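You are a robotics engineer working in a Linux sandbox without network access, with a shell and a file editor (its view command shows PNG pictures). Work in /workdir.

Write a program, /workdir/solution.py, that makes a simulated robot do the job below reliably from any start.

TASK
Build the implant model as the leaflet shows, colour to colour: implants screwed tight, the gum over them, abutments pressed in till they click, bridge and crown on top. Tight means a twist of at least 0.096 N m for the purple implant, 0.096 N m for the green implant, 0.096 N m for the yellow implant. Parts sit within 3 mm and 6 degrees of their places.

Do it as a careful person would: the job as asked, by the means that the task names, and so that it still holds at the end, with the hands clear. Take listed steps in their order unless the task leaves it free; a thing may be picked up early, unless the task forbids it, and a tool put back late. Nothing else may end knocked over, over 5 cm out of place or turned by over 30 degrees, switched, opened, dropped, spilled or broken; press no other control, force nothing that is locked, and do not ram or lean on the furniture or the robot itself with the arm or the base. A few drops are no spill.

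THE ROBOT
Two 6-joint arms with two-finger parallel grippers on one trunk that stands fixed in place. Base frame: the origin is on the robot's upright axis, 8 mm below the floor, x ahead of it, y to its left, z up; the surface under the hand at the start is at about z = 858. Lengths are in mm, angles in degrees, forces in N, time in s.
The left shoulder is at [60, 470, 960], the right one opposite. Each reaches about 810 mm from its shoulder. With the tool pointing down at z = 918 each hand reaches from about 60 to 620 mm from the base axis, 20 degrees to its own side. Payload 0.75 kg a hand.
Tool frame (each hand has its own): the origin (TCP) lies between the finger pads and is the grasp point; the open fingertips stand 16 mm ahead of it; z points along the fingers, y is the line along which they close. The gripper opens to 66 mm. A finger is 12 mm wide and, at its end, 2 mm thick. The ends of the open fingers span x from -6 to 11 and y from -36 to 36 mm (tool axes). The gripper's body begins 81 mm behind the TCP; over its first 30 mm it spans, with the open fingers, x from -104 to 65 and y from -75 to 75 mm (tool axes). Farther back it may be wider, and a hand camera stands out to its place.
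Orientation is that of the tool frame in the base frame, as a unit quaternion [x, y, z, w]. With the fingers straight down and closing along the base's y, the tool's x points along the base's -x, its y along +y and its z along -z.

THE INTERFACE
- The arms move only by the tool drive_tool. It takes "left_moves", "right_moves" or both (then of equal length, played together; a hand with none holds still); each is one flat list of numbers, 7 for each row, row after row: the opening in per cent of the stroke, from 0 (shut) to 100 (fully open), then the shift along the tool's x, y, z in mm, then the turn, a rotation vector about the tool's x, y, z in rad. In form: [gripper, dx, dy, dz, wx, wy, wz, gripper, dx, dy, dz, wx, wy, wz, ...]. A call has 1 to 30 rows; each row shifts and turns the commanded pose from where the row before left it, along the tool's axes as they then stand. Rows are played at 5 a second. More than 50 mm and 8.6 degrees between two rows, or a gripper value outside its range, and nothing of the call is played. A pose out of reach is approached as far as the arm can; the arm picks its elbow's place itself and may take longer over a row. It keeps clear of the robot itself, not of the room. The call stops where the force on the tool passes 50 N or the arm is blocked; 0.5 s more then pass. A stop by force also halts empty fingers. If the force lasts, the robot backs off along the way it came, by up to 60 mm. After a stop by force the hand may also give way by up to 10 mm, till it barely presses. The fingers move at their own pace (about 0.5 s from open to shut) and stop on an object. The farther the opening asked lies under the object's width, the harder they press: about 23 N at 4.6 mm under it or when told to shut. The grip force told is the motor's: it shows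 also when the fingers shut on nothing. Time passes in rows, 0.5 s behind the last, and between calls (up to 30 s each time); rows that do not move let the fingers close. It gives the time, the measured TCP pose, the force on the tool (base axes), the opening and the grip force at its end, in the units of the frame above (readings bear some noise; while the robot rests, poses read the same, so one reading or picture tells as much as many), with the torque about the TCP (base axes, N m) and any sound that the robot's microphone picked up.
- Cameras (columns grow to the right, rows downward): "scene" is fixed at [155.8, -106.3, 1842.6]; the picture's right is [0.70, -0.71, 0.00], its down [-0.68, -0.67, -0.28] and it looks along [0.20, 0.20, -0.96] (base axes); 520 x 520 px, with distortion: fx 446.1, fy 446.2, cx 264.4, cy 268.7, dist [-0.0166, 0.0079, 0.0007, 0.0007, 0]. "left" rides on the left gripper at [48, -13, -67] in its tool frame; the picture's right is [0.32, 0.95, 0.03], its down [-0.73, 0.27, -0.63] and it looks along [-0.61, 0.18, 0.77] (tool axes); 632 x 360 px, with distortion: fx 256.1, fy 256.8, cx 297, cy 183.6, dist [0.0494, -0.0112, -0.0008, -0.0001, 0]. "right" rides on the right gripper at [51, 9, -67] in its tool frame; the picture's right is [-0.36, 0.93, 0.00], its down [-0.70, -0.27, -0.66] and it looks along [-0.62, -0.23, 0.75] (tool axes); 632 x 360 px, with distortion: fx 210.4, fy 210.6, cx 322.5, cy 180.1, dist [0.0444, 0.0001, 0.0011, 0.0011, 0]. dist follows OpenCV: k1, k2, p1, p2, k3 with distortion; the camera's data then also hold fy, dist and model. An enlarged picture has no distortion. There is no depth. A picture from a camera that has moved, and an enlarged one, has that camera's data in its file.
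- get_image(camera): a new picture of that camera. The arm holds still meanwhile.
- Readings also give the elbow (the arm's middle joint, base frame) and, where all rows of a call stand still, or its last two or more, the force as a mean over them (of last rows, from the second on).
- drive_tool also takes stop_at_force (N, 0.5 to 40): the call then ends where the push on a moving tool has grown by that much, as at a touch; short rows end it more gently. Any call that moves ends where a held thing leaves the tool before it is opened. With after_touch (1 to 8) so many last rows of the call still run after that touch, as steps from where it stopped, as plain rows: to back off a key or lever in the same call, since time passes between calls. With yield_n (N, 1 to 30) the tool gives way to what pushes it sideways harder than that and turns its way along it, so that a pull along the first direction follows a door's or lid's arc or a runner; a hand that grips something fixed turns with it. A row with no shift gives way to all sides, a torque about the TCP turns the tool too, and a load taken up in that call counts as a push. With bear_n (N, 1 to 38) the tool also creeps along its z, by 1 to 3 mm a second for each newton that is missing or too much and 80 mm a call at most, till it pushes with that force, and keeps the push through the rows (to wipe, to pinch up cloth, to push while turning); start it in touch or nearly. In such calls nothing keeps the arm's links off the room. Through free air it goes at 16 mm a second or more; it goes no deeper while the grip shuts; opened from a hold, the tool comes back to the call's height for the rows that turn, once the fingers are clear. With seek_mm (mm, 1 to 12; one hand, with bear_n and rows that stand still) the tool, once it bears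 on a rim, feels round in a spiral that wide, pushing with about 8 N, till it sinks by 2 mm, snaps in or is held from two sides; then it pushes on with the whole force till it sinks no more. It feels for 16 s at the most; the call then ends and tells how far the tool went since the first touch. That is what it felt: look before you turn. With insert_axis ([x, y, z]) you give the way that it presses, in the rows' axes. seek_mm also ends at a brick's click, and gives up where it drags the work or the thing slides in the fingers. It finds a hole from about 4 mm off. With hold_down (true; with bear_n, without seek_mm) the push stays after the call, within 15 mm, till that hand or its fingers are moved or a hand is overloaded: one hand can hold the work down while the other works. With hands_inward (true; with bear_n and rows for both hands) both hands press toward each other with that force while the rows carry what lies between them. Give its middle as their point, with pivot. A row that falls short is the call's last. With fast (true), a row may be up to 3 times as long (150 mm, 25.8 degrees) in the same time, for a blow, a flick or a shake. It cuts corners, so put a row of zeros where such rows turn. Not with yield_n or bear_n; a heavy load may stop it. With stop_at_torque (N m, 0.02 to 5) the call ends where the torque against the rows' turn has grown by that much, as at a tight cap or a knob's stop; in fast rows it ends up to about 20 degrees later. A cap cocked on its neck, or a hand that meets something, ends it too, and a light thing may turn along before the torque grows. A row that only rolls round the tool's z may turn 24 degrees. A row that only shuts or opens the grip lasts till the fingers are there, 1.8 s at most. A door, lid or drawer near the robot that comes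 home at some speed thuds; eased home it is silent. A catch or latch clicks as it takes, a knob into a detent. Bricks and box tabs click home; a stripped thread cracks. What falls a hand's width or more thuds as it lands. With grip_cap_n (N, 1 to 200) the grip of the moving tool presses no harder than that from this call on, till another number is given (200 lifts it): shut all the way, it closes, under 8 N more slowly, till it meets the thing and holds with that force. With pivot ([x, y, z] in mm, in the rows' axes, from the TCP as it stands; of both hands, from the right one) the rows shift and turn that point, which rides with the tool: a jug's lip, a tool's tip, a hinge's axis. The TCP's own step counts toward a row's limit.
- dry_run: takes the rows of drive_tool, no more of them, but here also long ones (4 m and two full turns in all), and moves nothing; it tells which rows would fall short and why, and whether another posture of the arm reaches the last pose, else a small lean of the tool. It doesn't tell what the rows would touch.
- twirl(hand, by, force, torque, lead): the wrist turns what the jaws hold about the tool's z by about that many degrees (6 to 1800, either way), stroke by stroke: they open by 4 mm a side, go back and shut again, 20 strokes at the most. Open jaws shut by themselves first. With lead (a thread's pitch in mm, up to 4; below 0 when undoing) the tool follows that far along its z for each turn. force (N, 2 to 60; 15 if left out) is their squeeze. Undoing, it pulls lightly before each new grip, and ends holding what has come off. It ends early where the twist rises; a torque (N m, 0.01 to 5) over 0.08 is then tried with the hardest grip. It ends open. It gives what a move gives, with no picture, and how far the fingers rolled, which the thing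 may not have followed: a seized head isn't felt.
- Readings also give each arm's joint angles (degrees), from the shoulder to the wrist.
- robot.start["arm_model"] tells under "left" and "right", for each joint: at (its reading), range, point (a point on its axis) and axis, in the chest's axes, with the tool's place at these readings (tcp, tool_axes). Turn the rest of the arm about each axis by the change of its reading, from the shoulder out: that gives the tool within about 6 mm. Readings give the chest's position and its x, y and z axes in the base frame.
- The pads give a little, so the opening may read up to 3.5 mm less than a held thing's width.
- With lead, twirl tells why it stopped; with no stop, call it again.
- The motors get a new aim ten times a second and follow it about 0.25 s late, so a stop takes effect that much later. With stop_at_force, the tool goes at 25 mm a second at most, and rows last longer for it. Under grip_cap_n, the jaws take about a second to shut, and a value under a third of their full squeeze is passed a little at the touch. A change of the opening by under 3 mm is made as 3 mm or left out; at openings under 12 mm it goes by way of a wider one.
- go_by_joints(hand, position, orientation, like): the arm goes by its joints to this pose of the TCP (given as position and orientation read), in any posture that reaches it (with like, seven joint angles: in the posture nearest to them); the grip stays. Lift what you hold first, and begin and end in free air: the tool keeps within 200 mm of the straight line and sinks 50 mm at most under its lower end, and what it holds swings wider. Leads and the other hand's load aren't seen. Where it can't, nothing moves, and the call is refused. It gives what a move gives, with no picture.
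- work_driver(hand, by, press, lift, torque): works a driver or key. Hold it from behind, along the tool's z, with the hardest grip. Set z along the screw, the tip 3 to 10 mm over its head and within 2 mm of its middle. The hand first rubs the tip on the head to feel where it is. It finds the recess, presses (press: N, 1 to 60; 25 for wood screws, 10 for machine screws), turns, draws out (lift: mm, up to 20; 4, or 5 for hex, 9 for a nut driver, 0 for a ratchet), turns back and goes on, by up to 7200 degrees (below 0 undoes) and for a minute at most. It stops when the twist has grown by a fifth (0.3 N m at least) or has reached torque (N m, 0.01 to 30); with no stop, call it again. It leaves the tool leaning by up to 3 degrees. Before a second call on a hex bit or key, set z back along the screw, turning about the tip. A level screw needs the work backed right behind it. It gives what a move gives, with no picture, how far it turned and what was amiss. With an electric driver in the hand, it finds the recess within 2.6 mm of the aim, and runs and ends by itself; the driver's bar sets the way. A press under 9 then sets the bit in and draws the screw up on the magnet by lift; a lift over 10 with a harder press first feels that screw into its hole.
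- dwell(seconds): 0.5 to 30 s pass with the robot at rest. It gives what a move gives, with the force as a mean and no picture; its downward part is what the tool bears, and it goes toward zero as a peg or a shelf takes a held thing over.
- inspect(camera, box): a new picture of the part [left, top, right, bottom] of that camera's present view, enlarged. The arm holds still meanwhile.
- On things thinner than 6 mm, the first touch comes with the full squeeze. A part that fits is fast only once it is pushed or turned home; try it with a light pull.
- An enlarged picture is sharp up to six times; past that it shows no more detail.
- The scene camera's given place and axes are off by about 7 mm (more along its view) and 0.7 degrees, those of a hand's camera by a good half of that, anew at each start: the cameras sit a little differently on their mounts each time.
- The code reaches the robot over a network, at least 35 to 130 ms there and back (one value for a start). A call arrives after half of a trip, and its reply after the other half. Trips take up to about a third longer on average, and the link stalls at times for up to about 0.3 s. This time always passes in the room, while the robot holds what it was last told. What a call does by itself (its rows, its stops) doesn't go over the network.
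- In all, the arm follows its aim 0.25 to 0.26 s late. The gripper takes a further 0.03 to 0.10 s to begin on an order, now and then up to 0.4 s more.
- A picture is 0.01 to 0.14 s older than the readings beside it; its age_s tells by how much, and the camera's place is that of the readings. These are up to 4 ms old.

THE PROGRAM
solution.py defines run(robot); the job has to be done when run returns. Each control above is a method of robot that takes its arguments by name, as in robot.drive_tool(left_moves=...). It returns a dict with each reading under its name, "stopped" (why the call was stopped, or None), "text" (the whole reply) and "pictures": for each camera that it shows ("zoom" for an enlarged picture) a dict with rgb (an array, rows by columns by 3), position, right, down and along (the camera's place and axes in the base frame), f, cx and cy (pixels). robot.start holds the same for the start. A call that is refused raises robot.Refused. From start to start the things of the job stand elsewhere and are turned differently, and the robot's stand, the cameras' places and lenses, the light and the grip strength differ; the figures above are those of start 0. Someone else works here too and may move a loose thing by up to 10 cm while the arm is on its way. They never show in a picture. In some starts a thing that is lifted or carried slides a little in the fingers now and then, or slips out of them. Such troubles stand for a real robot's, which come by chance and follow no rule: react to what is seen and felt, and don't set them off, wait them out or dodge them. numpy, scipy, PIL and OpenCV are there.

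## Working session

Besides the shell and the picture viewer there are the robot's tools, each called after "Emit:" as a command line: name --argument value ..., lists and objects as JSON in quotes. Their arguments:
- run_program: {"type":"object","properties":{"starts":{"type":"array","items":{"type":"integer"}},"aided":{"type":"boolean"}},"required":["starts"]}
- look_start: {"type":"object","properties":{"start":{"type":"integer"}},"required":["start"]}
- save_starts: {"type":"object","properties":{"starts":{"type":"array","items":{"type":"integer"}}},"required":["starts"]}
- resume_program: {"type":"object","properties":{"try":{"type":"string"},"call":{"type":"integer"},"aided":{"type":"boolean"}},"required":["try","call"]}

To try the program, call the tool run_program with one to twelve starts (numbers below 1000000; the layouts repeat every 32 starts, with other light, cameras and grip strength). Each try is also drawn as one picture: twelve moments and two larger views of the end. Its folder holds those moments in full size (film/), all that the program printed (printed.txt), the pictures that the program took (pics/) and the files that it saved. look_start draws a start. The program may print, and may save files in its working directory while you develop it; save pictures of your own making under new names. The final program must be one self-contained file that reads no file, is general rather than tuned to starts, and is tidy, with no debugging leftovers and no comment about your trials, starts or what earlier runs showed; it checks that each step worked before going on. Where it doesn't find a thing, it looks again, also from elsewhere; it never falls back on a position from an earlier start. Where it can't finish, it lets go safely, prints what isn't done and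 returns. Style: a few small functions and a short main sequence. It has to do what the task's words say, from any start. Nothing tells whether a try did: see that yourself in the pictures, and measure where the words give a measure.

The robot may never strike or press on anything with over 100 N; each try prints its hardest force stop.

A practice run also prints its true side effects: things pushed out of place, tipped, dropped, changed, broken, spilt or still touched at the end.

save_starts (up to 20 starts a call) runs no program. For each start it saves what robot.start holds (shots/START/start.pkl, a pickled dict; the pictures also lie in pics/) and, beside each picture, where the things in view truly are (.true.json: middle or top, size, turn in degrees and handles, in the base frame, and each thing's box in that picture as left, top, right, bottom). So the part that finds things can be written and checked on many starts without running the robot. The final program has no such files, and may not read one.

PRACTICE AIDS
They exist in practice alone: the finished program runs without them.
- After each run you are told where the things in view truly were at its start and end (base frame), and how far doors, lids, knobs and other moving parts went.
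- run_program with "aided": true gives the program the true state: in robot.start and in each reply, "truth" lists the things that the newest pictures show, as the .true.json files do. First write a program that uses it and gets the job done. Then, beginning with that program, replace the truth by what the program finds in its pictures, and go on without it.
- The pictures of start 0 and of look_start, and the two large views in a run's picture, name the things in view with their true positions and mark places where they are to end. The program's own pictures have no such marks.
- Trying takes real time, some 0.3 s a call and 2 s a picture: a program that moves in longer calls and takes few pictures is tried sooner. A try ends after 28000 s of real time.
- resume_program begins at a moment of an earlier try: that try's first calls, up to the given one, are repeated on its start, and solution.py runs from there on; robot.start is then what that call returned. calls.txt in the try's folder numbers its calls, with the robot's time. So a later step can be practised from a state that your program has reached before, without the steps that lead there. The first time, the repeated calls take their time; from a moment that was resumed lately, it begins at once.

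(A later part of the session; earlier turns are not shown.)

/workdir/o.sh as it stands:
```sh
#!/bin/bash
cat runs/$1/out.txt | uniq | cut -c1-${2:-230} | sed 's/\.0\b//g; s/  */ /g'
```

Emit:
run_program --starts '[1,3,4,5,7,8,9,11,12]' --aided true

```text
start 1: the program ran to its end; ended at 130 s after 101 calls; force stops 0; side effects: im implant yellow is still touched; picture: runs/026_start1/film.png
truly, at the start (base frame, mm): gum mask middle [354.0, -387.0, 865.0], turned -18.0 degrees; single crown middle [406.0, 127.0, 874.0], turned -45.0 degrees; dental bridge middle [409.0, 293.0, 874.0], turned 14.0 degrees; purple implant middle [270.0, 131.0, 868.0], turned -137.0 degrees; green implant middle [328.0, 121.0, 868.0], turned 149.0 degrees; yellow implant middle [462.0, 166.0, 867.0], turned -92.0 degrees; green abutment middle [381.0, -357.0, 867.0], turned -141.0 degrees; yellow abutment middle [471.0, -69.0, 867.0], turned 42.0 degrees; purple abutment middle [298.0, -370.0, 877.0], turned 166.0 degrees; abutment stand middle [382.0, -305.0, 867.0], turned -93.0 degrees; jawbone model middle [353.0, -148.0, 885.0], turned -92.0 degrees; end lamp lower arm middle [626.0, -268.0, 1135.0], turned to 0.0 degrees (shut -30.0, open 30.0); end lamp swivel middle [594.0, -289.0, 903.0], turned to 0.0 degrees (shut -70.0, open 70.0); teaching lamp lower arm middle [671.0, 526.0, 1119.0], turned to 0.0 degrees (shut -30.0, open 30.0); teaching lamp swivel middle [618.0, 504.0, 903.0], turned to -0.0 degrees (shut -70.0, open 70.0); implant stand middle [372.0, 24.0, 875.0], turned -89.0 degrees
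truly, at the end (base frame, mm): gum mask middle [354.0, -387.0, 865.0], turned -18.0 degrees; single crown middle [406.0, 127.0, 874.0], turned -45.0 degrees; dental bridge middle [409.0, 293.0, 874.0], turned 14.0 degrees; purple implant middle [270.0, 131.0, 868.0], turned -137.0 degrees; green implant middle [328.0, 121.0, 868.0], turned 149.0 degrees; yellow implant middle [462.0, 166.0, 867.0], turned -90.0 degrees; green abutment middle [381.0, -357.0, 867.0], turned -141.0 degrees; yellow abutment middle [471.0, -69.0, 867.0], turned 42.0 degrees; purple abutment middle [298.0, -370.0, 877.0], turned 166.0 degrees; implant stand middle [372.0, 24.0, 875.0], turned -89.0 degrees; implant model leaflet middle [613.0, -13.0, 986.0], turned -95.0 degrees; dentine syringe middle [763.0, 265.0, 897.0], turned 103.0 degrees; dentine syringe middle [759.0, 298.0, 897.0], turned 99.0 degrees; syringe screw plunger middle [763.0, 265.0, 948.0], turned to -0.0 degrees (shut 0.0, open 360.0); syringe screw plunger middle [759.0, 298.0, 948.0], turned to -0.0 degrees (shut 0.0, open 360.0); jawbone model middle [353.0, -148.0, 885.0], turned -92.0 degrees
truly, parts that move: end lamp lower arm turns from -30 (shut) to 30 (open) degrees: 0 at the start, 0 to 0 on the way, 0 at the end; end lamp swivel turns from -70 (shut) to 70 (open) degrees: 0 at the start, 0 to 0 on the way, 0 at the end; teaching lamp lower arm turns from -30 (shut) to 30 (open) degrees: 0 at the start, 0 to 0 on the way, 0 at the end; teaching lamp swivel turns from -70 (shut) to 70 (open) degrees: -0 at the start, -0 to -0 on the way, -0 at the end; syringe screw plunger turns from 0 (shut) to 360 (open) degrees: -0 at the start, -0 to -0 on the way, -0 at the end; syringe screw plunger turns from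 0 (shut) to 360 (open) degrees: -0 at the start, -0 to -0 on the way, -0 at the end; syringe screw plunger turns from 0 (shut) to 360 (open) degrees: -0 at the start, -0 to -0 on the way, -0 at the end
VERDICT 9 0

start 3: the program ran to its end; ended at 125 s after 103 calls; force stops 0; side effects: im stand a is still touched; picture: runs/026_start3/film.png
truly, at the start (base frame, mm): 
truly, at the end (base frame, mm):

start 4: the program ran to its end; ended at 125 s after 98 calls; force stops 0; side effects: im implant yellow is still touched; picture: runs/026_start4/film.png
truly, at the start (base frame, mm): gum mask middle [405.0, -242.0, 859.0], turned -21.0 degrees; single crown middle [471.0, 443.0, 868.0], turned -104.0 degrees; dental bridge middle [350.0, 362.0, 868.0], turned 80.0 degrees; purple implant middle [522.0, 182.0, 862.0], turned -169.0 degrees; green implant middle [501.0, 268.0, 862.0], turned 35.0 degrees; yellow implant middle [495.0, 40.0, 861.0], turned -77.0 degrees; green abutment middle [545.0, -67.0, 861.0], turned -134.0 degrees; yellow abutment middle [475.0, -202.0, 866.0], turned -1.0 degrees; purple abutment middle [508.0, -131.0, 861.0], turned -110.0 degrees; abutment stand middle [407.0, -128.0, 861.0], turned -93.0 degrees; jawbone model middle [401.0, 33.0, 880.0], turned -92.0 degrees; implant stand middle [425.0, 197.0, 869.0], turned -89.0 degrees; end lamp lower arm middle [670.0, -91.0, 1129.0], turned to 0.0 degrees (shut -30.0, open 30.0); end lamp swivel middle [638.0, -110.0, 897.0], turned to 0.0 degrees (shut -70.0, open 70.0); implant model leaflet middle [657.0, 168.0, 978.0], turned -96.0 degrees
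truly, at the end (base frame, mm): gum mask middle [405.0, -242.0, 859.0], turned -21.0 degrees; single crown middle [471.0, 443.0, 868.0], turned -104.0 degrees; dental bridge middle [350.0, 362.0, 868.0], turned 80.0 degrees; purple implant middle [522.0, 182.0, 862.0], turned -169.0 degrees; green implant middle [501.0, 268.0, 862.0], turned 35.0 degrees; yellow implant middle [494.0, 40.0, 862.0], turned -76.0 degrees; green abutment middle [545.0, -67.0, 861.0], turned -134.0 degrees; yellow abutment middle [475.0, -202.0, 866.0], turned -1.0 degrees; purple abutment middle [508.0, -131.0, 861.0], turned -110.0 degrees; jawbone model middle [401.0, 33.0, 880.0], turned -92.0 degrees; implant stand middle [425.0, 197.0, 869.0], turned -89.0 degrees; implant model leaflet middle [657.0, 168.0, 978.0], turned -96.0 degrees; abutment stand middle [407.0, -128.0, 861.0], turned -93.0 degrees; end lamp swivel middle [638.0, -110.0, 897.0], turned to 0.0 degrees (shut -70.0, open 70.0); end lamp lower arm middle [670.0, -91.0, 1129.0], turned to 0.0 degrees (shut -30.0, open 30.0); putty tub lid middle [859.0, 152.0, 887.0], turned 60.0 degrees
truly, parts that move: end lamp lower arm turns from -30 (shut) to 30 (open) degrees: 0 at the start, 0 to 0 on the way, 0 at the end; end lamp swivel turns from -70 (shut) to 70 (open) degrees: 0 at the start, 0 to 0 on the way, 0 at the end
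VERDICT 9 0

start 5: the program ran to its end; ended at 123 s after 96 calls; force stops 0; side effects: im implant yellow is still touched; picture: runs/026_start5/film.png
truly, at the start (base frame, mm): gum mask middle [509.0, -274.0, 860.0], turned 13.0 degrees; single crown middle [460.0, 287.0, 869.0], turned 103.0 degrees; dental bridge middle [398.0, 211.0, 869.0], turned -5.0 degrees; purple implant middle [399.0, 80.0, 863.0], turned 44.0 degrees; green implant middle [355.0, 283.0, 863.0], turned 129.0 degrees; yellow implant middle [457.0, 358.0, 863.0], turned 45.0 degrees; green abutment middle [392.0, -288.0, 862.0], turned 110.0 degrees; yellow abutment middle [480.0, -218.0, 866.0], turned -50.0 degrees; purple abutment middle [606.0, -76.0, 862.0], turned 124.0 degrees; implant stand middle [406.0, 129.0, 870.0], turned -75.0 degrees; jawbone model middle [451.0, -35.0, 880.0], turned -80.0 degrees; abutment stand middle [496.0, -177.0, 863.0], turned -73.0 degrees; implant model leaflet middle [662.0, 147.0, 978.0], turned -88.0 degrees; end lamp lower arm middle [741.0, -99.0, 1131.0], turned to 0.0 degrees (shut -30.0, open 30.0)
truly, at the end (base frame, mm): gum mask middle [509.0, -274.0, 860.0], turned 13.0 degrees; single crown middle [460.0, 287.0, 869.0], turned 103.0 degrees; dental bridge middle [398.0, 211.0, 869.0], turned -5.0 degrees; purple implant middle [399.0, 80.0, 863.0], turned 44.0 degrees; green implant middle [355.0, 283.0, 863.0], turned 129.0 degrees; yellow implant middle [457.0, 357.0, 863.0], turned 46.0 degrees; green abutment middle [392.0, -288.0, 862.0], turned 110.0 degrees; yellow abutment middle [480.0, -218.0, 866.0], turned -50.0 degrees; purple abutment middle [606.0, -76.0, 862.0], turned 124.0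 degrees; implant stand middle [406.0, 129.0, 870.0], turned -75.0 degrees; implant model leaflet middle [662.0, 147.0, 978.0], turned -88.0 degrees; teaching lamp swivel middle [581.0, 657.0, 899.0], turned to -0.0 degrees (shut -70.0, open 70.0); enamel syringe middle [723.0, 582.0, 893.0], turned 119.0 degrees; enamel syringe middle [713.0, 614.0, 893.0], turned 113.0 degrees; enamel syringe middle [741.0, 588.0, 893.0], turned 106.0 degrees; syringe screw plunger middle [741.0, 588.0, 945.0], turned to -0.0 degrees (shut 0.0, open 360.0)
truly, parts that move: end lamp lower arm turns from -30 (shut) to 30 (open) degrees: 0 at the start, 0 to 0 on the way, 0 at the end; end lamp swivel turns from -70 (shut) to 70 (open) degrees: 0 at the start, 0 to 0 on the way, 0 at the end; teaching lamp swivel turns from -70 (shut) to 70 (open) degrees: -0 at the start, -0 to -0 on the way, -0 at the end; syringe screw plunger turns from 0 (shut) to 360 (open) degrees: -0 at the start, -0 to -0 on the way, -0 at the end; syringe screw plunger turns from 0 (shut) to 360 (open) degrees: -0 at the start, -0 to -0 on the way, -0 at the end; syringe screw plunger turns from 0 (shut) to 360 (open) degrees: -0 at the start, -0 to -0 on the way, -0 at the end
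VERDICT 9 0

start 7: the program ran to its end; ended at 120 s after 98 calls; force stops 0; side effects: im implant yellow is still touched; picture: runs/026_start7/film.png
truly, at the start (base frame, mm): gum mask middle [405.0, -295.0, 859.0], turned -2.0 degrees; single crown middle [432.0, 319.0, 868.0], turned 17.0 degrees; dental bridge middle [492.0, 195.0, 868.0], turned 1.0 degrees; purple implant middle [332.0, 35.0, 862.0], turned -147.0 degrees; green implant middle [530.0, 286.0, 863.0], turned -61.0 degrees; yellow implant middle [523.0, -60.0, 862.0], turned 147.0 degrees; green abutment middle [469.0, -243.0, 861.0], turned -172.0 degrees; yellow abutment middle [482.0, 19.0, 861.0], turned 127.0 degrees; purple abutment middle [548.0, -277.0, 861.0], turned -137.0 degrees; jawbone model middle [413.0, -46.0, 879.0], turned -93.0 degrees; implant stand middle [445.0, 124.0, 875.0], turned -168.0 degrees; abutment stand middle [406.0, -190.0, 862.0], turned -91.0 degrees; implant model leaflet middle [676.0, 72.0, 982.0], turned -95.0 degrees; end lamp lower arm middle [681.0, -174.0, 1130.0], turned to 0.0 degrees (shut -30.0, open 30.0); end lamp swivel middle [649.0, -194.0, 898.0], turned to 0.0 degrees (shut -70.0, open 70.0)
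truly, at the end (base frame, mm): gum mask middle [405.0, -295.0, 859.0], turned -2.0 degrees; single crown middle [432.0, 319.0, 868.0], turned 17.0 degrees; dental bridge middle [492.0, 195.0, 868.0], turned 1.0 degrees; purple implant middle [332.0, 35.0, 862.0], turned -147.0 degrees; green implant middle [530.0, 286.0, 863.0], turned -61.0 degrees; yellow implant middle [522.0, -59.0, 862.0], turned 143.0 degrees; green abutment middle [469.0, -243.0, 861.0], turned -172.0 degrees; yellow abutment middle [482.0, 19.0, 861.0], turned 127.0 degrees; purple abutment middle [548.0, -277.0, 861.0], turned -137.0 degrees; jawbone model middle [413.0, -46.0, 879.0], turned -93.0 degrees; abutment stand middle [406.0, -190.0, 862.0], turned -91.0 degrees; end lamp swivel middle [649.0, -194.0, 898.0], turned to 0.0 degrees (shut -70.0, open 70.0); implant stand middle [445.0, 124.0, 875.0], turned -168.0 degrees; implant model leaflet middle [676.0, 72.0, 982.0], turned -95.0 degrees; end lamp lower arm middle [681.0, -174.0, 1130.0], turned to 0.0 degrees (shut -30.0, open 30.0)
truly, parts that move: end lamp lower arm turns from -30 (shut) to 30 (open) degrees: 0 at the start, 0 to 0 on the way, 0 at the end; end lamp swivel turns from -70 (shut) to 70 (open) degrees: 0 at the start, 0 to 0 on the way, 0 at the end; syringe screw plunger turns from 0 (shut) to 360 (open) degrees: 0 at the start, 0 to 0 on the way, 0 at the end
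VERDICT 9 0

start 8: the program ran to its end; ended at 110 s after 90 calls; force stops 0; side effects: im implant yellow is still touched; picture: runs/026_start8/film.png
truly, at the start (base frame, mm): gum mask middle [597.0, -315.0, 849.0], turned -170.0 degrees; single crown middle [467.0, 213.0, 858.0], turned -25.0 degrees; dental bridge middle [561.0, 291.0, 858.0], turned -71.0 degrees; purple implant middle [406.0, 238.0, 852.0], turned 157.0 degrees; green implant middle [404.0, -19.0, 852.0], turned 168.0 degrees; yellow implant middle [425.0, -80.0, 852.0], turned 9.0 degrees; green abutment middle [633.0, -241.0, 851.0], turned -130.0 degrees; yellow abutment middle [628.0, -59.0, 851.0], turned 46.0 degrees; purple abutment middle [464.0, -211.0, 851.0], turned -5.0 degrees; implant stand middle [486.0, 84.0, 859.0], turned -87.0 degrees; jawbone model middle [498.0, -85.0, 870.0], turned -84.0 degrees; abutment stand middle [534.0, -248.0, 851.0], turned -82.0 degrees
truly, at the end (base frame, mm): gum mask middle [597.0, -315.0, 849.0], turned -170.0 degrees; single crown middle [467.0, 213.0, 858.0], turned -25.0 degrees; dental bridge middle [561.0, 291.0, 858.0], turned -71.0 degrees; purple implant middle [406.0, 238.0, 852.0], turned 157.0 degrees; green implant middle [404.0, -19.0, 852.0], turned 168.0 degrees; yellow implant middle [424.0, -78.0, 852.0], turned 7.0 degrees; green abutment middle [633.0, -241.0, 851.0], turned -130.0 degrees; yellow abutment middle [628.0, -59.0, 851.0], turned 46.0 degrees; purple abutment middle [464.0, -211.0, 851.0], turned -5.0 degrees; jawbone model middle [498.0, -85.0, 870.0], turned -84.0 degrees; implant stand middle [486.0, 84.0, 859.0], turned -87.0 degrees; abutment stand middle [534.0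, -248.0, 851.0], turned -82.0 degrees; end lamp swivel middle [757.0, -185.0, 887.0], turned to 0.0 degrees (shut -70.0, open 70.0); implant model leaflet middle [745.0, 104.0, 964.0], turned -75.0 degrees
truly, parts that move: end lamp swivel turns from -70 (shut) to 70 (open) degrees: 0 at the start, 0 to 0 on the way, 0 at the end; end lamp lower arm turns from -30 (shut) to 30 (open) degrees: 0 at the start, 0 to 0 on the way, 0 at the end
VERDICT 9 0

start 9: the program ran to its end; ended at 133 s after 99 calls; force stops 0; side effects: im implant yellow is still touched; picture: runs/026_start9/film.png
truly, at the start (base frame, mm): gum mask middle [376.0, -290.0, 855.0], turned -8.0 degrees; single crown middle [501.0, 162.0, 863.0], turned 143.0 degrees; dental bridge middle [506.0, 310.0, 863.0], turned 151.0 degrees; purple implant middle [446.0, 226.0, 858.0], turned -121.0 degrees; green implant middle [525.0, -96.0, 858.0], turned 73.0 degrees; yellow implant middle [387.0, 83.0, 857.0], turned 112.0 degrees; green abutment middle [535.0, 32.0, 862.0], turned 146.0 degrees; yellow abutment middle [346.0, -100.0, 862.0], turned -85.0 degrees; purple abutment middle [317.0, -282.0, 860.0], turned 88.0 degrees; abutment stand middle [412.0, -224.0, 871.0], turned -137.0 degrees; jawbone model middle [429.0, -60.0, 875.0], turned -101.0 degrees; implant stand middle [476.0, 99.0, 865.0], turned -101.0 degrees; end lamp lower arm middle [678.0, -223.0, 1125.0], turned to 0.0 degrees (shut -30.0, open 30.0); end lamp swivel middle [644.0, -238.0, 893.0], turned to 0.0 degrees (shut -70.0, open 70.0)
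truly, at the end (base frame, mm): gum mask middle [376.0, -290.0, 855.0], turned -8.0 degrees; single crown middle [501.0, 162.0, 863.0], turned 143.0 degrees; dental bridge middle [506.0, 310.0, 863.0], turned 151.0 degrees; purple implant middle [446.0, 226.0, 858.0], turned -121.0 degrees; green implant middle [525.0, -96.0, 858.0], turned 73.0 degrees; yellow implant middle [388.0, 85.0, 857.0], turned 109.0 degrees; green abutment middle [535.0, 32.0, 862.0], turned 146.0 degrees; yellow abutment middle [346.0, -100.0, 862.0], turned -85.0 degrees; purple abutment middle [317.0, -282.0, 860.0], turned 88.0 degrees; implant stand middle [478.0, 104.0, 865.0], turned -105.0 degrees; jawbone model middle [429.0, -60.0, 875.0], turned -101.0 degrees; abutment stand middle [412.0, -224.0, 871.0], turned -137.0 degrees; implant model leaflet middle [716.0, 77.0, 971.0], turned -106.0 degrees; end lamp swivel middle [644.0, -238.0, 893.0], turned to 0.0 degrees (shut -70.0, open 70.0)
truly, parts that move: end lamp lower arm turns from -30 (shut) to 30 (open) degrees: 0 at the start, 0 to 0 on the way, 0 at the end; end lamp swivel turns from -70 (shut) to 70 (open) degrees: 0 at the start, 0 to 0 on the way, 0 at the end
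VERDICT 9 0

start 11: the program ran to its end; ended at 114 s after 93 calls; force stops 0; side effects: im implant yellow is still touched; picture: runs/026_start11/film.png
truly, at the start (base frame, mm): gum mask middle [485.0, -407.0, 859.0], turned 156.0 degrees; single crown middle [521.0, -121.0, 867.0], turned -72.0 degrees; dental bridge middle [470.0, 304.0, 867.0], turned 17.0 degrees; purple implant middle [445.0, 109.0, 861.0], turned -52.0 degrees; green implant middle [330.0, -131.0, 862.0], turned 113.0 degrees; yellow implant middle [479.0, 185.0, 861.0], turned -96.0 degrees; green abutment middle [383.0, -369.0, 865.0], turned -20.0 degrees; yellow abutment middle [532.0, -308.0, 860.0], turned 150.0 degrees; purple abutment middle [531.0, -208.0, 861.0], turned 101.0 degrees; abutment stand middle [434.0, -298.0, 874.0], turned -41.0 degrees; jawbone model middle [427.0, -126.0, 878.0], turned -96.0 degrees; end lamp lower arm middle [690.0, -267.0, 1129.0], turned to 0.0 degrees (shut -30.0, open 30.0); implant stand middle [458.0, 29.0, 874.0], turned -157.0 degrees
truly, at the end (base frame, mm): gum mask middle [485.0, -407.0, 859.0], turned 156.0 degrees; single crown middle [521.0, -121.0, 867.0], turned -72.0 degrees; dental bridge middle [470.0, 304.0, 867.0], turned 17.0 degrees; purple implant middle [445.0, 109.0, 861.0], turned -52.0 degrees; green implant middle [330.0, -131.0, 862.0], turned 113.0 degrees; yellow implant middle [479.0, 187.0, 861.0], turned -93.0 degrees; green abutment middle [383.0, -369.0, 865.0], turned -20.0 degrees; yellow abutment middle [532.0, -308.0, 860.0], turned 150.0 degrees; purple abutment middle [531.0, -208.0, 861.0], turned 101.0 degrees; implant stand middle [458.0, 29.0, 874.0], turned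 -157.0 degrees; implant model leaflet middle [707.0, 21.0, 977.0], turned -102.0 degrees; jawbone model middle [427.0, -126.0, 878.0], turned -96.0 degrees; dentine syringe middle [866.0, 287.0, 891.0], turned 95.0 degrees; syringe screw plunger middle [866.0, 287.0, 943.0], turned to 0.0 degrees (shut 0.0, open 360.0); teaching lamp swivel middle [741.0, 504.0, 897.0], turned to -0.0 degrees (shut -70.0, open 70.0); dentine syringe middle [885.0, 288.0, 891.0], turned 82.0 degrees
truly, parts that move: end lamp lower arm turns from -30 (shut) to 30 (open) degrees: 0 at the start, 0 to 0 on the way, 0 at the end; end lamp swivel turns from -70 (shut) to 70 (open) degrees: 0 at the start, 0 to 0 on the way, 0 at the end; syringe screw plunger turns from 0 (shut) to 360 (open) degrees: 0 at the start, 0 to 0 on the way, 0 at the end; teaching lamp swivel turns from -70 (shut) to 70 (open) degrees: -0 at the start, -0 to -0 on the way, -0 at the end
VERDICT 9 0

start 12: the program ran to its end; ended at 124 s after 96 calls; force stops 0; side effects: im implant yellow is still touched; picture: runs/026_start12/film.png
truly, at the start (base frame, mm): gum mask middle [434.0, -254.0, 852.0], turned -12.0 degrees; single crown middle [390.0, 350.0, 861.0], turned -116.0 degrees; dental bridge middle [470.0, 235.0, 861.0], turned 176.0 degrees; purple implant middle [364.0, 277.0, 855.0], turned 85.0 degrees; green implant middle [511.0, 347.0, 856.0], turned -69.0 degrees; yellow implant middle [355.0, 136.0, 855.0], turned -150.0 degrees; green abutment middle [561.0, -237.0, 854.0], turned -69.0 degrees; yellow abutment middle [534.0, -214.0, 855.0], turned -144.0 degrees; purple abutment middle [523.0, -52.0, 854.0], turned -93.0 degrees; jawbone model middle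 [424.0, -15.0, 873.0], turned -93.0 degrees; implant stand middle [454.0, 164.0, 862.0], turned -97.0 degrees; abutment stand middle [434.0, -175.0, 855.0], turned -90.0 degrees
truly, at the end (base frame, mm): gum mask middle [434.0, -254.0, 852.0], turned -12.0 degrees; single crown middle [390.0, 350.0, 861.0], turned -116.0 degrees; dental bridge middle [470.0, 235.0, 861.0], turned 176.0 degrees; purple implant middle [364.0, 277.0, 855.0], turned 85.0 degrees; green implant middle [511.0, 347.0, 856.0], turned -69.0 degrees; yellow implant middle [356.0, 136.0, 855.0], turned -153.0 degrees; green abutment middle [561.0, -237.0, 854.0], turned -69.0 degrees; yellow abutment middle [534.0, -214.0, 855.0], turned -144.0 degrees; purple abutment middle [523.0, -52.0, 854.0], turned -93.0 degrees; implant stand middle [454.0, 164.0, 862.0], turned -97.0 degrees; jawbone model middle [424.0, -15.0, 873.0], turned -93.0 degrees; abutment stand middle [434.0, -175.0, 855.0], turned -90.0 degrees; implant model leaflet middle [700.0, 91.0, 970.0], turned -91.0 degrees; end lamp swivel middle [664.0, -144.0, 890.0], turned to 0.0 degrees (shut -70.0, open 70.0)
truly, parts that move: end lamp swivel turns from -70 (shut) to 70 (open) degrees: 0 at the start, 0 to 0 on the way, 0 at the end; end lamp lower arm turns from -30 (shut) to 30 (open) degrees: 0 at the start, 0 to 0 on the way, 0 at the end
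VERDICT 9 0
```

```bash
cd /workdir; ./o.sh 026_start1 | tail -30; wc -l src/*
```

```text
 File "solution.py", line 1361, in fetch
 return put if take_up(bench, part, take) else None
 ~~~~~~~^^^^^^^^^^^^^^^^^^^
 File "solution.py", line 1730, in f
 r=o(*a,**k)
 File "solution.py", line 1333, in take_up
 arm.shift((10 if part.kind == "stand" else 40) * Z)
 ~~~~~~~~~^^^^^^^^^^^^^^^^^^^^^^^^^^^^^^^^^^^^^^^^^^
 File "solution.py", line 710, in shift
 return self.follow(self.solve(shifted(self.tool, np.linspace(0, by, 5)[1:])), pace)
 ~~~~~~~^^^^^^^^^^^^^^^^^^^^^^^^^^^^^^^^^^^^^^
 File "solution.py", line 39, in shifted
 return pose(position=by) @ frame
 ~~~~^^^^^^^^^^^^^
 File "solution.py", line 30, in pose
 out[..., :3, :3], out[..., :3, 3], out[..., 3, 3] = rotation, position, 1
 ~~~^^^^^^^^^^^^
ValueError: could not broadcast input array from shape (4,3) into shape (3,)

 V gum [238.8 9.3 -54.8] 0 74
 V bridge [-463. 40.6 -70.9] 0 106
 V crown [-215.8 43.4 -70.9] 0 47
 V yellow implant [-256.7 98. -37.8] 79 2
 V yellow abutment [-22.2 115.2 -64.9] 103 134
 V purple implant [-255.6 -92.7 -36.8] 81 -45
 V purple abutment [244.1 -47.2 -54.9] 90 -102
 V green implant [-328.9 -34.4 -36.8] 83 -119
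 V green abutment [147. 35.3 -64.9] 103 -49
VERDICT ['gum', 'bridge', 'crown', 'yellow implant', 'yellow abutment', 'purple implant', 'purple abutment', 'green implant', 'green abutment'] 0
real 158.01697659492493
   74 src/10_geometry.py
   76 src/20_shapes.py
  258 src/30_vision.py
  126 src/40_things.py
  231 src/50_arm.py
  317 src/60_bench.py
  180 src/70_plan.py
  142 src/80_handle.py
  234 src/90_task.py
 1638 total
```

```bash
cd /workdir; cat src/10_geometry.py src/20_shapes.py src/30_vision.py
```

```text
"""Builds the dental implant model: implants, gum, abutments, bridge and crown."""
import collections
import contextlib
import functools
import itertools

import cv2
import numpy as np
from scipy.optimize import least_squares
from scipy.spatial import ConvexHull
from scipy.spatial.transform import Rotation

# ---------------------------------------------------------------- geometry

X, Y, Z = np.eye(3)
inv = np.linalg.inv
norm = np.linalg.norm


def unit(v):
    return v / max(norm(v), 1e-9)


def turn(axis, degrees=1.0):
    return Rotation.from_rotvec(np.multiply.outer(np.radians(degrees), axis)).as_matrix()


def pose(rotation=np.eye(3), position=(0, 0, 0)):
    out = np.zeros(np.shape(rotation)[:-2] + (4, 4))
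    out[..., :3, :3], out[..., :3, 3], out[..., 3, 3] = rotation, position, 1
    return out


def apply(frame, points):
    return np.asarray(points) @ frame[:3, :3].T + frame[:3, 3]


def shifted(frame, by):
    return pose(position=by) @ frame


def gap(a, b):
    """Shift (mm) and rotation vector (degrees) that lead from pose a to pose b."""
    spin = Rotation.from_matrix(b[:3, :3] @ a[:3, :3].T).as_rotvec(degrees=True)
    return np.r_[b[:3, 3] - a[:3, 3], spin]


def apart(a, b):
    """How unlike poses are: millimetres and degrees count about the same."""
    return norm((a - b)[..., :3, :] * [40, 40, 40, 1], axis=(-2, -1))


def moved(frame, step):
    return pose(turn(step[3:]) @ frame[:3, :3], frame[:3, 3] + step[:3])


def angle(a, b):
    return np.degrees(np.arccos(np.clip(unit(a) @ unit(b), -1, 1)))


def heading(v):
    return np.degrees(np.arctan2(v[1], v[0]))


def wrap(degrees):
    return (degrees + 180) % 360 - 180


def swing(a, b):
    """The smallest rotation that takes direction a to direction b."""
    axis = np.cross(a, b)
    return turn(unit(axis) if norm(axis) > 1e-9 else unit(np.cross(a, [.6, .8, 0])), angle(a, b))


# ---------------------------------------------------------------- shapes

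AMPLE = 25.0


class Piece:
    """A convex solid, or a level patch (sign -1: a hole), of one colour."""

    def __init__(self, corners, colour=None, sign=1):
        self.corners, self.colour, self.sign = np.asarray(corners, float), colour, sign
        self.solid = np.ptp(self.corners[:, 2]) > 1e-6
        self.half = np.ptp(self.corners, axis=0) / 2
        self.middle = self.corners.min(0) + self.half
        self.radius = norm(self.corners - self.middle, axis=1).max()
        if self.solid:
            self.planes = np.unique(ConvexHull(self.corners).equations.round(4), axis=0)

    def faces(self, eye):
        return self.solid or unit(eye - self.middle)[2] > .12

    def room(self, points, radii):
        """The gaps between balls and the solid; wide ones are given roughly."""
        gaps = norm(np.maximum(abs(points - self.middle) - self.half, 0), axis=1) - radii
        near = np.flatnonzero(gaps < AMPLE)
        for some in np.array_split(near, len(near) // 4000 + 1):
            exact = (points[some] @ self.planes[:, :3].T + self.planes[:, 3]).max(axis=1)
            gaps[some] = np.where(exact > 0, np.maximum(exact - radii[some], gaps[some]), exact - radii[some])
        return gaps

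    def crossed(self, eye, points, beyond):
        """Whether the sight lines from the eye, up to `beyond` mm past the points, go through the solid."""
        out = np.zeros(len(points), bool)
        length = norm(points - eye, axis=1)
        rays = (points - eye) / length[:, None]
        near = norm(self.middle - eye) ** 2 - (rays @ (self.middle - eye)) ** 2 < self.radius ** 2
        if self.solid and near.any():
            rate = rays[near] @ self.planes[:, :3].T + 1e-12
            at = -(self.planes[:, :3] @ eye + self.planes[:, 3]) / rate
            enter, leave = np.where(rate < 0, at, 0).max(1), np.where(rate > 0, at, 1e6).min(1)
            out[near] = (0 < enter) & (enter < np.minimum(leave, (length + beyond)[near]))
        return out


class Shape:
    def __init__(self, model, scale=1.0):
        self.pieces = pieces = [Piece(np.multiply(corners, scale), *rest) for corners, *rest in model]
        self.corners = np.vstack([p.corners for p in pieces])
        self.index = np.split(np.arange(len(self.corners)), np.cumsum([len(p.corners) for p in pieces])[:-1])
        self.half = np.ptp(self.corners, axis=0) / 2
        self.middle = self.corners.min(0) + self.half
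        self.radius = norm(self.corners - self.middle, axis=1).max()

    def between(self, pairs):
        a, b = self.corners[pairs[:, 0].astype(int)], self.corners[pairs[:, 1].astype(int)]
        return a + (b - a) * pairs[:, 2:3]

    def room(self, place, points, radii):
        points, gaps = apply(inv(place), points), np.full(len(points), AMPLE)
        near = (abs(points - self.middle) - self.half).max(1) - radii < AMPLE
        if near.any():
            gaps[near] = np.min([p.room(points[near], radii[near]) for p in self.pieces if p.solid], axis=0)
        return np.minimum(gaps, AMPLE)


def lathe(profile, x=0.0, y=0.0, sides=40):
    a = np.linspace(0, 2 * np.pi, sides, endpoint=False)
    return np.vstack([np.c_[x + r * np.cos(a), y + r * np.sin(a), np.full(sides, z)] for r, z in profile])


def block(half_x, half_y, low, high, bevel=0.0):
    half = np.array([half_x, half_y, (high - low) / 2])
    signs = np.array(list(itertools.product((-1, 1), repeat=3)))
    ways = [unit(np.array(v, float)) for v in itertools.product((0, 1), repeat=3) if any(v)] if bevel else [Z]
    return np.vstack([signs * (half - bevel + bevel * way) for way in ways]) + Z * (low + high) / 2


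# ---------------------------------------------------------------- pictures

LOOKS_LIKE = {("ivory", "bone"): 1, ("yellow", "wood"): .6}


class View:
    """An undistorted picture with the pose of its camera."""

    def __init__(self, picture, camera, white):
        self.camera, self.eye = camera, camera[:3, 3]
        self.f, self.centre = picture["f"], np.array([picture["cx"], picture["cy"]])
        self.rgb = picture["rgb"].astype(np.float32) / np.float32(white)
        self.size = np.array(self.rgb.shape[1::-1])
        self.maps, self.rests, self.blockers = {}, {}, []

    def behind(self, blockers):
        """Tells the view which other shapes stand where."""
        self.blockers, self.rests = blockers, {}
        return self

    def local(self, points):
        return (np.asarray(points) - self.eye) @ self.camera[:3, :3]

    def project(self, points):
        p = self.local(points)
        return self.centre + self.f * p[..., :2] / np.maximum(p[..., 2:], 5)

    def ray(self, pixel):
        return self.camera[:3, :3] @ np.r_[(pixel - self.centre) / self.f, 1]

    def on_level(self, pixel, z):
        ray = self.ray(pixel)
        return self.eye + ray * (z - self.eye[2]) / min(ray[2], -1e-3)

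    def holds(self, pixels, margin=0):
        return np.all((pixels >= margin) & (pixels < self.size - 1 - margin), axis=-1)

    def map(self, colour):
        if colour not in self.maps:
            self.maps[colour] = colour_map(self.rgb, colour)
        return self.maps[colour]

    def paint(self, canvas, points, value, scale=1.0, shift=0):
        if self.local(points)[:, 2].min() > 12:
            pixels = np.clip(self.project(points) * scale + shift, -4e3, 4e3)
            cv2.fillConvexPoly(canvas, cv2.convexHull(np.int32(pixels.round())), value)

    def unexplained(self, colour):
        """The colour map without what the other known things account for."""
        if colour not in self.rests:
            known = np.zeros(self.size[::-1], np.float32)
            pieces = [(1 if p.colour in (colour, "paper") else LOOKS_LIKE.get((colour, p.colour), 0), p, place)
                      for shape, place in self.blockers for p in shape.pieces if p.sign > 0]
            for likeness, piece, place in sorted(pieces, key=lambda p: p[0]):
                if likeness:
                    self.paint(known, apply(place, piece.corners), likeness)
            self.rests[colour] = self.map(colour) * (self.map(colour) > cv2.dilate(known, np.ones((5, 5))))
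        return self.rests[colour]


class Camera:
    """The scene camera, or the one that rides on an arm."""

    def __init__(self, robot, name, arm=None):
        self.robot, self.name, self.arm = robot, name, arm
        self.whole = picture = robot.start["pictures"][name]
        axes = Rotation.from_matrix(np.transpose([picture[k] for k in ("right", "down", "along")])).as_matrix()
        self.mount = inv(self.carrier()) @ pose(axes, picture["position"])
        self.whites = []

    def carrier(self):
        return self.arm.tool if self.arm else np.eye(4)

    def look(self, points=None, margin=0.0, balance=False):
        """An enlarged picture of these points; with `balance`, it also serves to learn the colour cast."""
        whole = View(self.whole, self.carrier() @ self.mount, 1)
        middle, half = whole.size / 2, whole.size / 2
        if points is not None:
            pixels = np.clip(whole.project(points), 0, whole.size)
            extra = 2 * margin * whole.f / max(whole.local(points)[:, 2].mean(), 40)
            half = half * np.clip(max((np.ptp(pixels, axis=0) + extra) / whole.size), 1 / 6, 1)
            middle = np.clip((pixels.min(0) + pixels.max(0)) / 2, half, whole.size - half)
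        box = [int(round(v)) for v in (*(middle - half), *(middle + half))]
        picture = self.robot.inspect(camera=self.name, box=box)["pictures"]["zoom"]
        if balance or not self.whites:
            self.whites.append(colour_cast(picture["rgb"]))
        return View(picture, whole.camera, np.median(self.whites, axis=0))


def colour_cast(rgb):
    """The hue of the bright, nearly grey pixels, which are mostly the table."""
    rgb = rgb[::3, ::3].reshape(-1, 3) + 1.0
    grey = (rgb.min(1) > .45 * np.percentile(rgb[:, 1], 90)) & (np.ptp(rgb, axis=1) < .2 * rgb.max(1))
    rgb = np.vstack([rgb[grey & (rgb.max(1) < 250)], np.ones(3)])
    return np.median(rgb / rgb.mean(1, keepdims=True), axis=0)


def colour_map(rgb, colour):
    """How much each pixel is of that colour, from 0 to 1."""
    r, g, b = cv2.split(cv2.GaussianBlur(rgb, (0, 0), 1.2 if colour in ("ivory", "paper") else .8))
    warm, red = (np.minimum(r, g) - b) / (g + 15), (r - g) / (r + 15)
    light = np.maximum(np.maximum(r, g), b) / np.percentile(g[::4, ::4], 85)

    def band(v, a, b, c=8, d=9):
        return np.clip(np.minimum((v - a) / (b - a), (d - v) / (d - c)), 0, 1)

    if colour == "green":
        return band((g - np.maximum(r, b)) / (g + 15), .03, .4)
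    if colour == "purple":
        return band((b - g) / (b + 15), .1, .55)
    if colour == "yellow":
        return band(warm - .6 * np.maximum(red - .22, 0) + 2 * np.clip(.1 - red, 0, .1) * (g > 200), .25, .7)
    if colour in ("pink", "lit pink"):
        out = band((r - np.maximum(g, b)) / (r + 15) - np.maximum(warm, 0), .04, .24)
        if colour == "lit pink" and out.max() > .5:
            out *= np.minimum(g / np.percentile(g[out > .5], 75), 1.2) ** 2
    elif colour == "dark":
        out = band(-light, -.7, -.3) * band(-abs(warm) - abs(red), -.6, -.35)
    elif colour == "wood":
        out = band(warm, .08, .22, .52, .66) * band(red, .1, .19)
    elif colour == "bone":
        out = band(warm, .04, .16, .4, .55) * band(red, -.1, -.02, .15, .22)
    elif colour == "ivory":
        glare = .1 * band(light, 1.08, 1.14) * (g > 235)
        out = band(np.maximum(warm + red / 2, glare), .015, .1, .2, .27) * band(red, -.12, -.06, .11, .2)
        out *= band(light, .22, .4)
    else:
        out = band(warm + red / 2, .005, .055, .2, .27) * band(light, .25, .5)
    return cv2.morphologyEx(out, cv2.MORPH_OPEN, np.ones((3, 3), np.uint8))


def sample(image, pixels):
    pixels = pixels.astype(np.float32)
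    return cv2.remap(image, pixels[..., 0], pixels[..., 1], cv2.INTER_LINEAR, borderMode=cv2.BORDER_REPLICATE)


def outline(shape, place, view):
    """Points on the visible colour edges of a shape: corner pairs, weights, picture normals and pieces.

    Also how many there would be without the other things."""
    corners = apply(place, shape.corners)
    pixels, depth = view.project(corners), view.local(corners)[:, 2]
    eye = apply(inv(place), view.eye)
    found = [np.zeros((0, 6))]
    for k, piece in enumerate(shape.pieces):
        index = shape.index[k][depth[shape.index[k]] > 12]
        if piece.colour is None or len(index) < len(piece.corners) or not piece.faces(eye):
            continue
        a = index[cv2.convexHull(pixels[index].astype(np.float32), returnPoints=False)[:, 0]]
        b = np.roll(a, -1)
        side = pixels[b] - pixels[a]
        length = norm(side, axis=1) + 1e-9
        ends = np.cumsum(length)
        along = np.arange(1, ends[-1], np.clip(ends[-1] / 60, 3, 12))
        i = np.searchsorted(ends, along)
        normal = piece.sign * side[i, ::-1] * [1, -1] / length[i, None]
        found.append(np.c_[a[i], b[i], 1 - (ends[i] - along) / length[i], normal, np.full(len(i), k)])
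    found = np.vstack(found)
    found = found[view.holds(view.project(apply(place, shape.between(found))), 4)]
    points, owner = shape.between(found), found[:, 5].astype(int)
    hidden = np.zeros(len(found), bool)
    colours = np.array([p.colour if p.solid else "" for p in shape.pieces])[owner]
    for k, piece in enumerate(shape.pieces):
        hidden |= piece.crossed(eye, points, np.where(colours == piece.colour, 1e3, -1.0)) & (owner != k)
    whole = np.sum(~hidden)
    for other, at in view.blockers:
        into = inv(at) @ place
        start, ends = apply(into, eye), apply(into, points)
        sight = unit(apply(into, shape.middle) - start)
        if norm(np.cross(other.middle - start, sight)) < other.radius + shape.radius:
            for piece in other.pieces:
                hidden |= piece.crossed(start, ends, np.where(colours == piece.colour, 1e3, -1.0))
    return found[~hidden], whole


def find_edges(shape, place, view, reach):
    """For each outline point: where the picture has that edge, within `reach` pixels, and how clear it is."""
    found = outline(shape, place, view)[0]
    pixels, normal = view.project(apply(place, shape.between(found))), found[:, 3:5]
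    if not len(found):
        return found, pixels, np.zeros(0)
    steps = np.arange(-int(reach) - 3, int(reach) + 4)
    lines = pixels[:, None] + steps[:, None] * normal[:, None]
    colours = np.array([p.colour for p in shape.pieces])[found[:, 5].astype(int)]
    profile = np.zeros(lines.shape[:2])
    for colour in set(colours):
        profile[colours == colour] = sample(view.map(colour), lines[colours == colour])
    drop = sum(profile[:, 3 - k:len(steps) - 3 - k] - profile[:, 3 + k:len(steps) - 3 + k] for k in (1, 2, 3)) / 3
    best = np.argmax(drop * (1 - .4 * (steps[3:-3] / reach) ** 2), axis=1)
    clear = np.clip((drop[np.arange(len(best)), best] - .08) / .15, 0, 1)
    pixels = pixels + steps[3:-3][best, None] * normal
    fine = np.arange(-3, 3.1, .5)
    rgb = sample(view.rgb, pixels[:, None] + fine[:, None] * normal[:, None])
    contrast = rgb[:, -2:].mean(1) - rgb[:, :2].mean(1)
    slope = np.maximum(np.einsum("ijk,ik->ij", np.diff(rgb, axis=1), contrast), 0) ** 2 + 1e-6
    return found, pixels + (slope @ (fine[1:] - .25) / slope.sum(1))[:, None] * normal, clear


def fit(shape, start, view, slack, reach, axes=np.eye(3)):
    """Moves a shape until its outline lies on the edges in the view, which are sought within `reach` mm.

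    slack: how far (mm, degrees) its middle is expected to be off on each of the axes. Returns its pose and
    the share of the outline that was matched."""
    middle, loose = pose(position=shape.middle), np.kron(np.eye(2), axes) / slack
    place, stiff = start, loose @ loose.T
    for stage in (1, 1, .5, .25, .12, 0):
        zoom = view.f / max(norm(apply(place, shape.middle) - view.eye), 30)
        pixels = np.clip(stage * reach * zoom, 3, 60)
        found, seen, clear = find_edges(shape, place, view, pixels)
        points, normal = shape.between(found), found[:, 3:5]
        for _ in range(3):
            world = apply(place, points)
            p = view.local(world)
            miss = np.sum(normal * (seen - view.project(world)), axis=1)
            slope = np.c_[normal, -np.sum(normal * p[:, :2], axis=1) / p[:, 2]] * view.f / p[:, 2:]
            slope = slope @ view.camera[:3, :3].T
            slope = np.c_[slope, np.radians(np.cross(world - apply(place, shape.middle), slope))]
            weight = clear / (4 + .2 * zoom ** 2) / (1 + (2.5 * miss / pixels) ** 2) ** 2
            step = np.linalg.solve(stiff + slope.T @ (slope * weight[:, None]),
                                   stiff @ gap(place @ middle, start @ middle) + slope.T @ (miss * weight))
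            place = moved(place @ middle, step) @ inv(middle)
    leeway = .5 if shape.pieces[0].colour == "ivory" else .15
    matched = clear / (1 + (miss / (1 + leeway * zoom)) ** 4)
    return place, matched.sum() / max(len(matched), 25)


def overlay(shape, place, view, reach):
    """Slides a shape across the view, by up to `reach` mm, to where its colours match best; and how well."""
    middle = apply(place, shape.middle)
    depth = max(view.local(middle)[2], 30)
    step = max(view.f / depth * shape.radius / 30, 1)
    margin = int(reach * view.f / depth / step) + 1
    size = np.maximum(view.size / step, 2).astype(int)
    pieces = [p for p in shape.pieces if p.colour and p.sign > 0]
    match = 0
    for colour in {p.colour for p in pieces}:
        mask = np.zeros(size[::-1] + 2 * margin, np.float32)
        for piece in pieces:
            if piece.colour == colour:
                view.paint(mask, apply(place, piece.corners), 1, size / view.size, margin)
        mask -= cv2.GaussianBlur(mask, (0, 0), 5)
        seen = cv2.resize(view.unexplained(colour), size, interpolation=cv2.INTER_AREA)
        match = match + cv2.matchTemplate(mask, seen, cv2.TM_CCORR) / (abs(mask).sum() / 2 + 1)
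    _, best, _, corner = cv2.minMaxLoc(match)
    slide = (margin - np.array(corner)) * view.size / size
    return shifted(place, view.on_level(view.project(middle) + slide, middle[2]) - middle), best


def blobs(view, colour, level, areas):
    """Middle and heading, on a level, of each patch of that colour with an area (mm^2) in the range."""
    count, labels, stats, centres = cv2.connectedComponentsWithStats(np.uint8(view.unexplained(colour) > .5))
    for k in range(1, count):
        middle = view.on_level(centres[k], level)
        if areas[0] < stats[k, 4] * (view.local(middle)[2] / view.f) ** 2 < areas[1] and stats[k, 4] > 9:
            way = np.linalg.eigh(np.cov(np.nonzero(labels == k)[::-1]))[1][:, 1]
            yield middle, heading(view.on_level(centres[k] + way, level) - middle)
```

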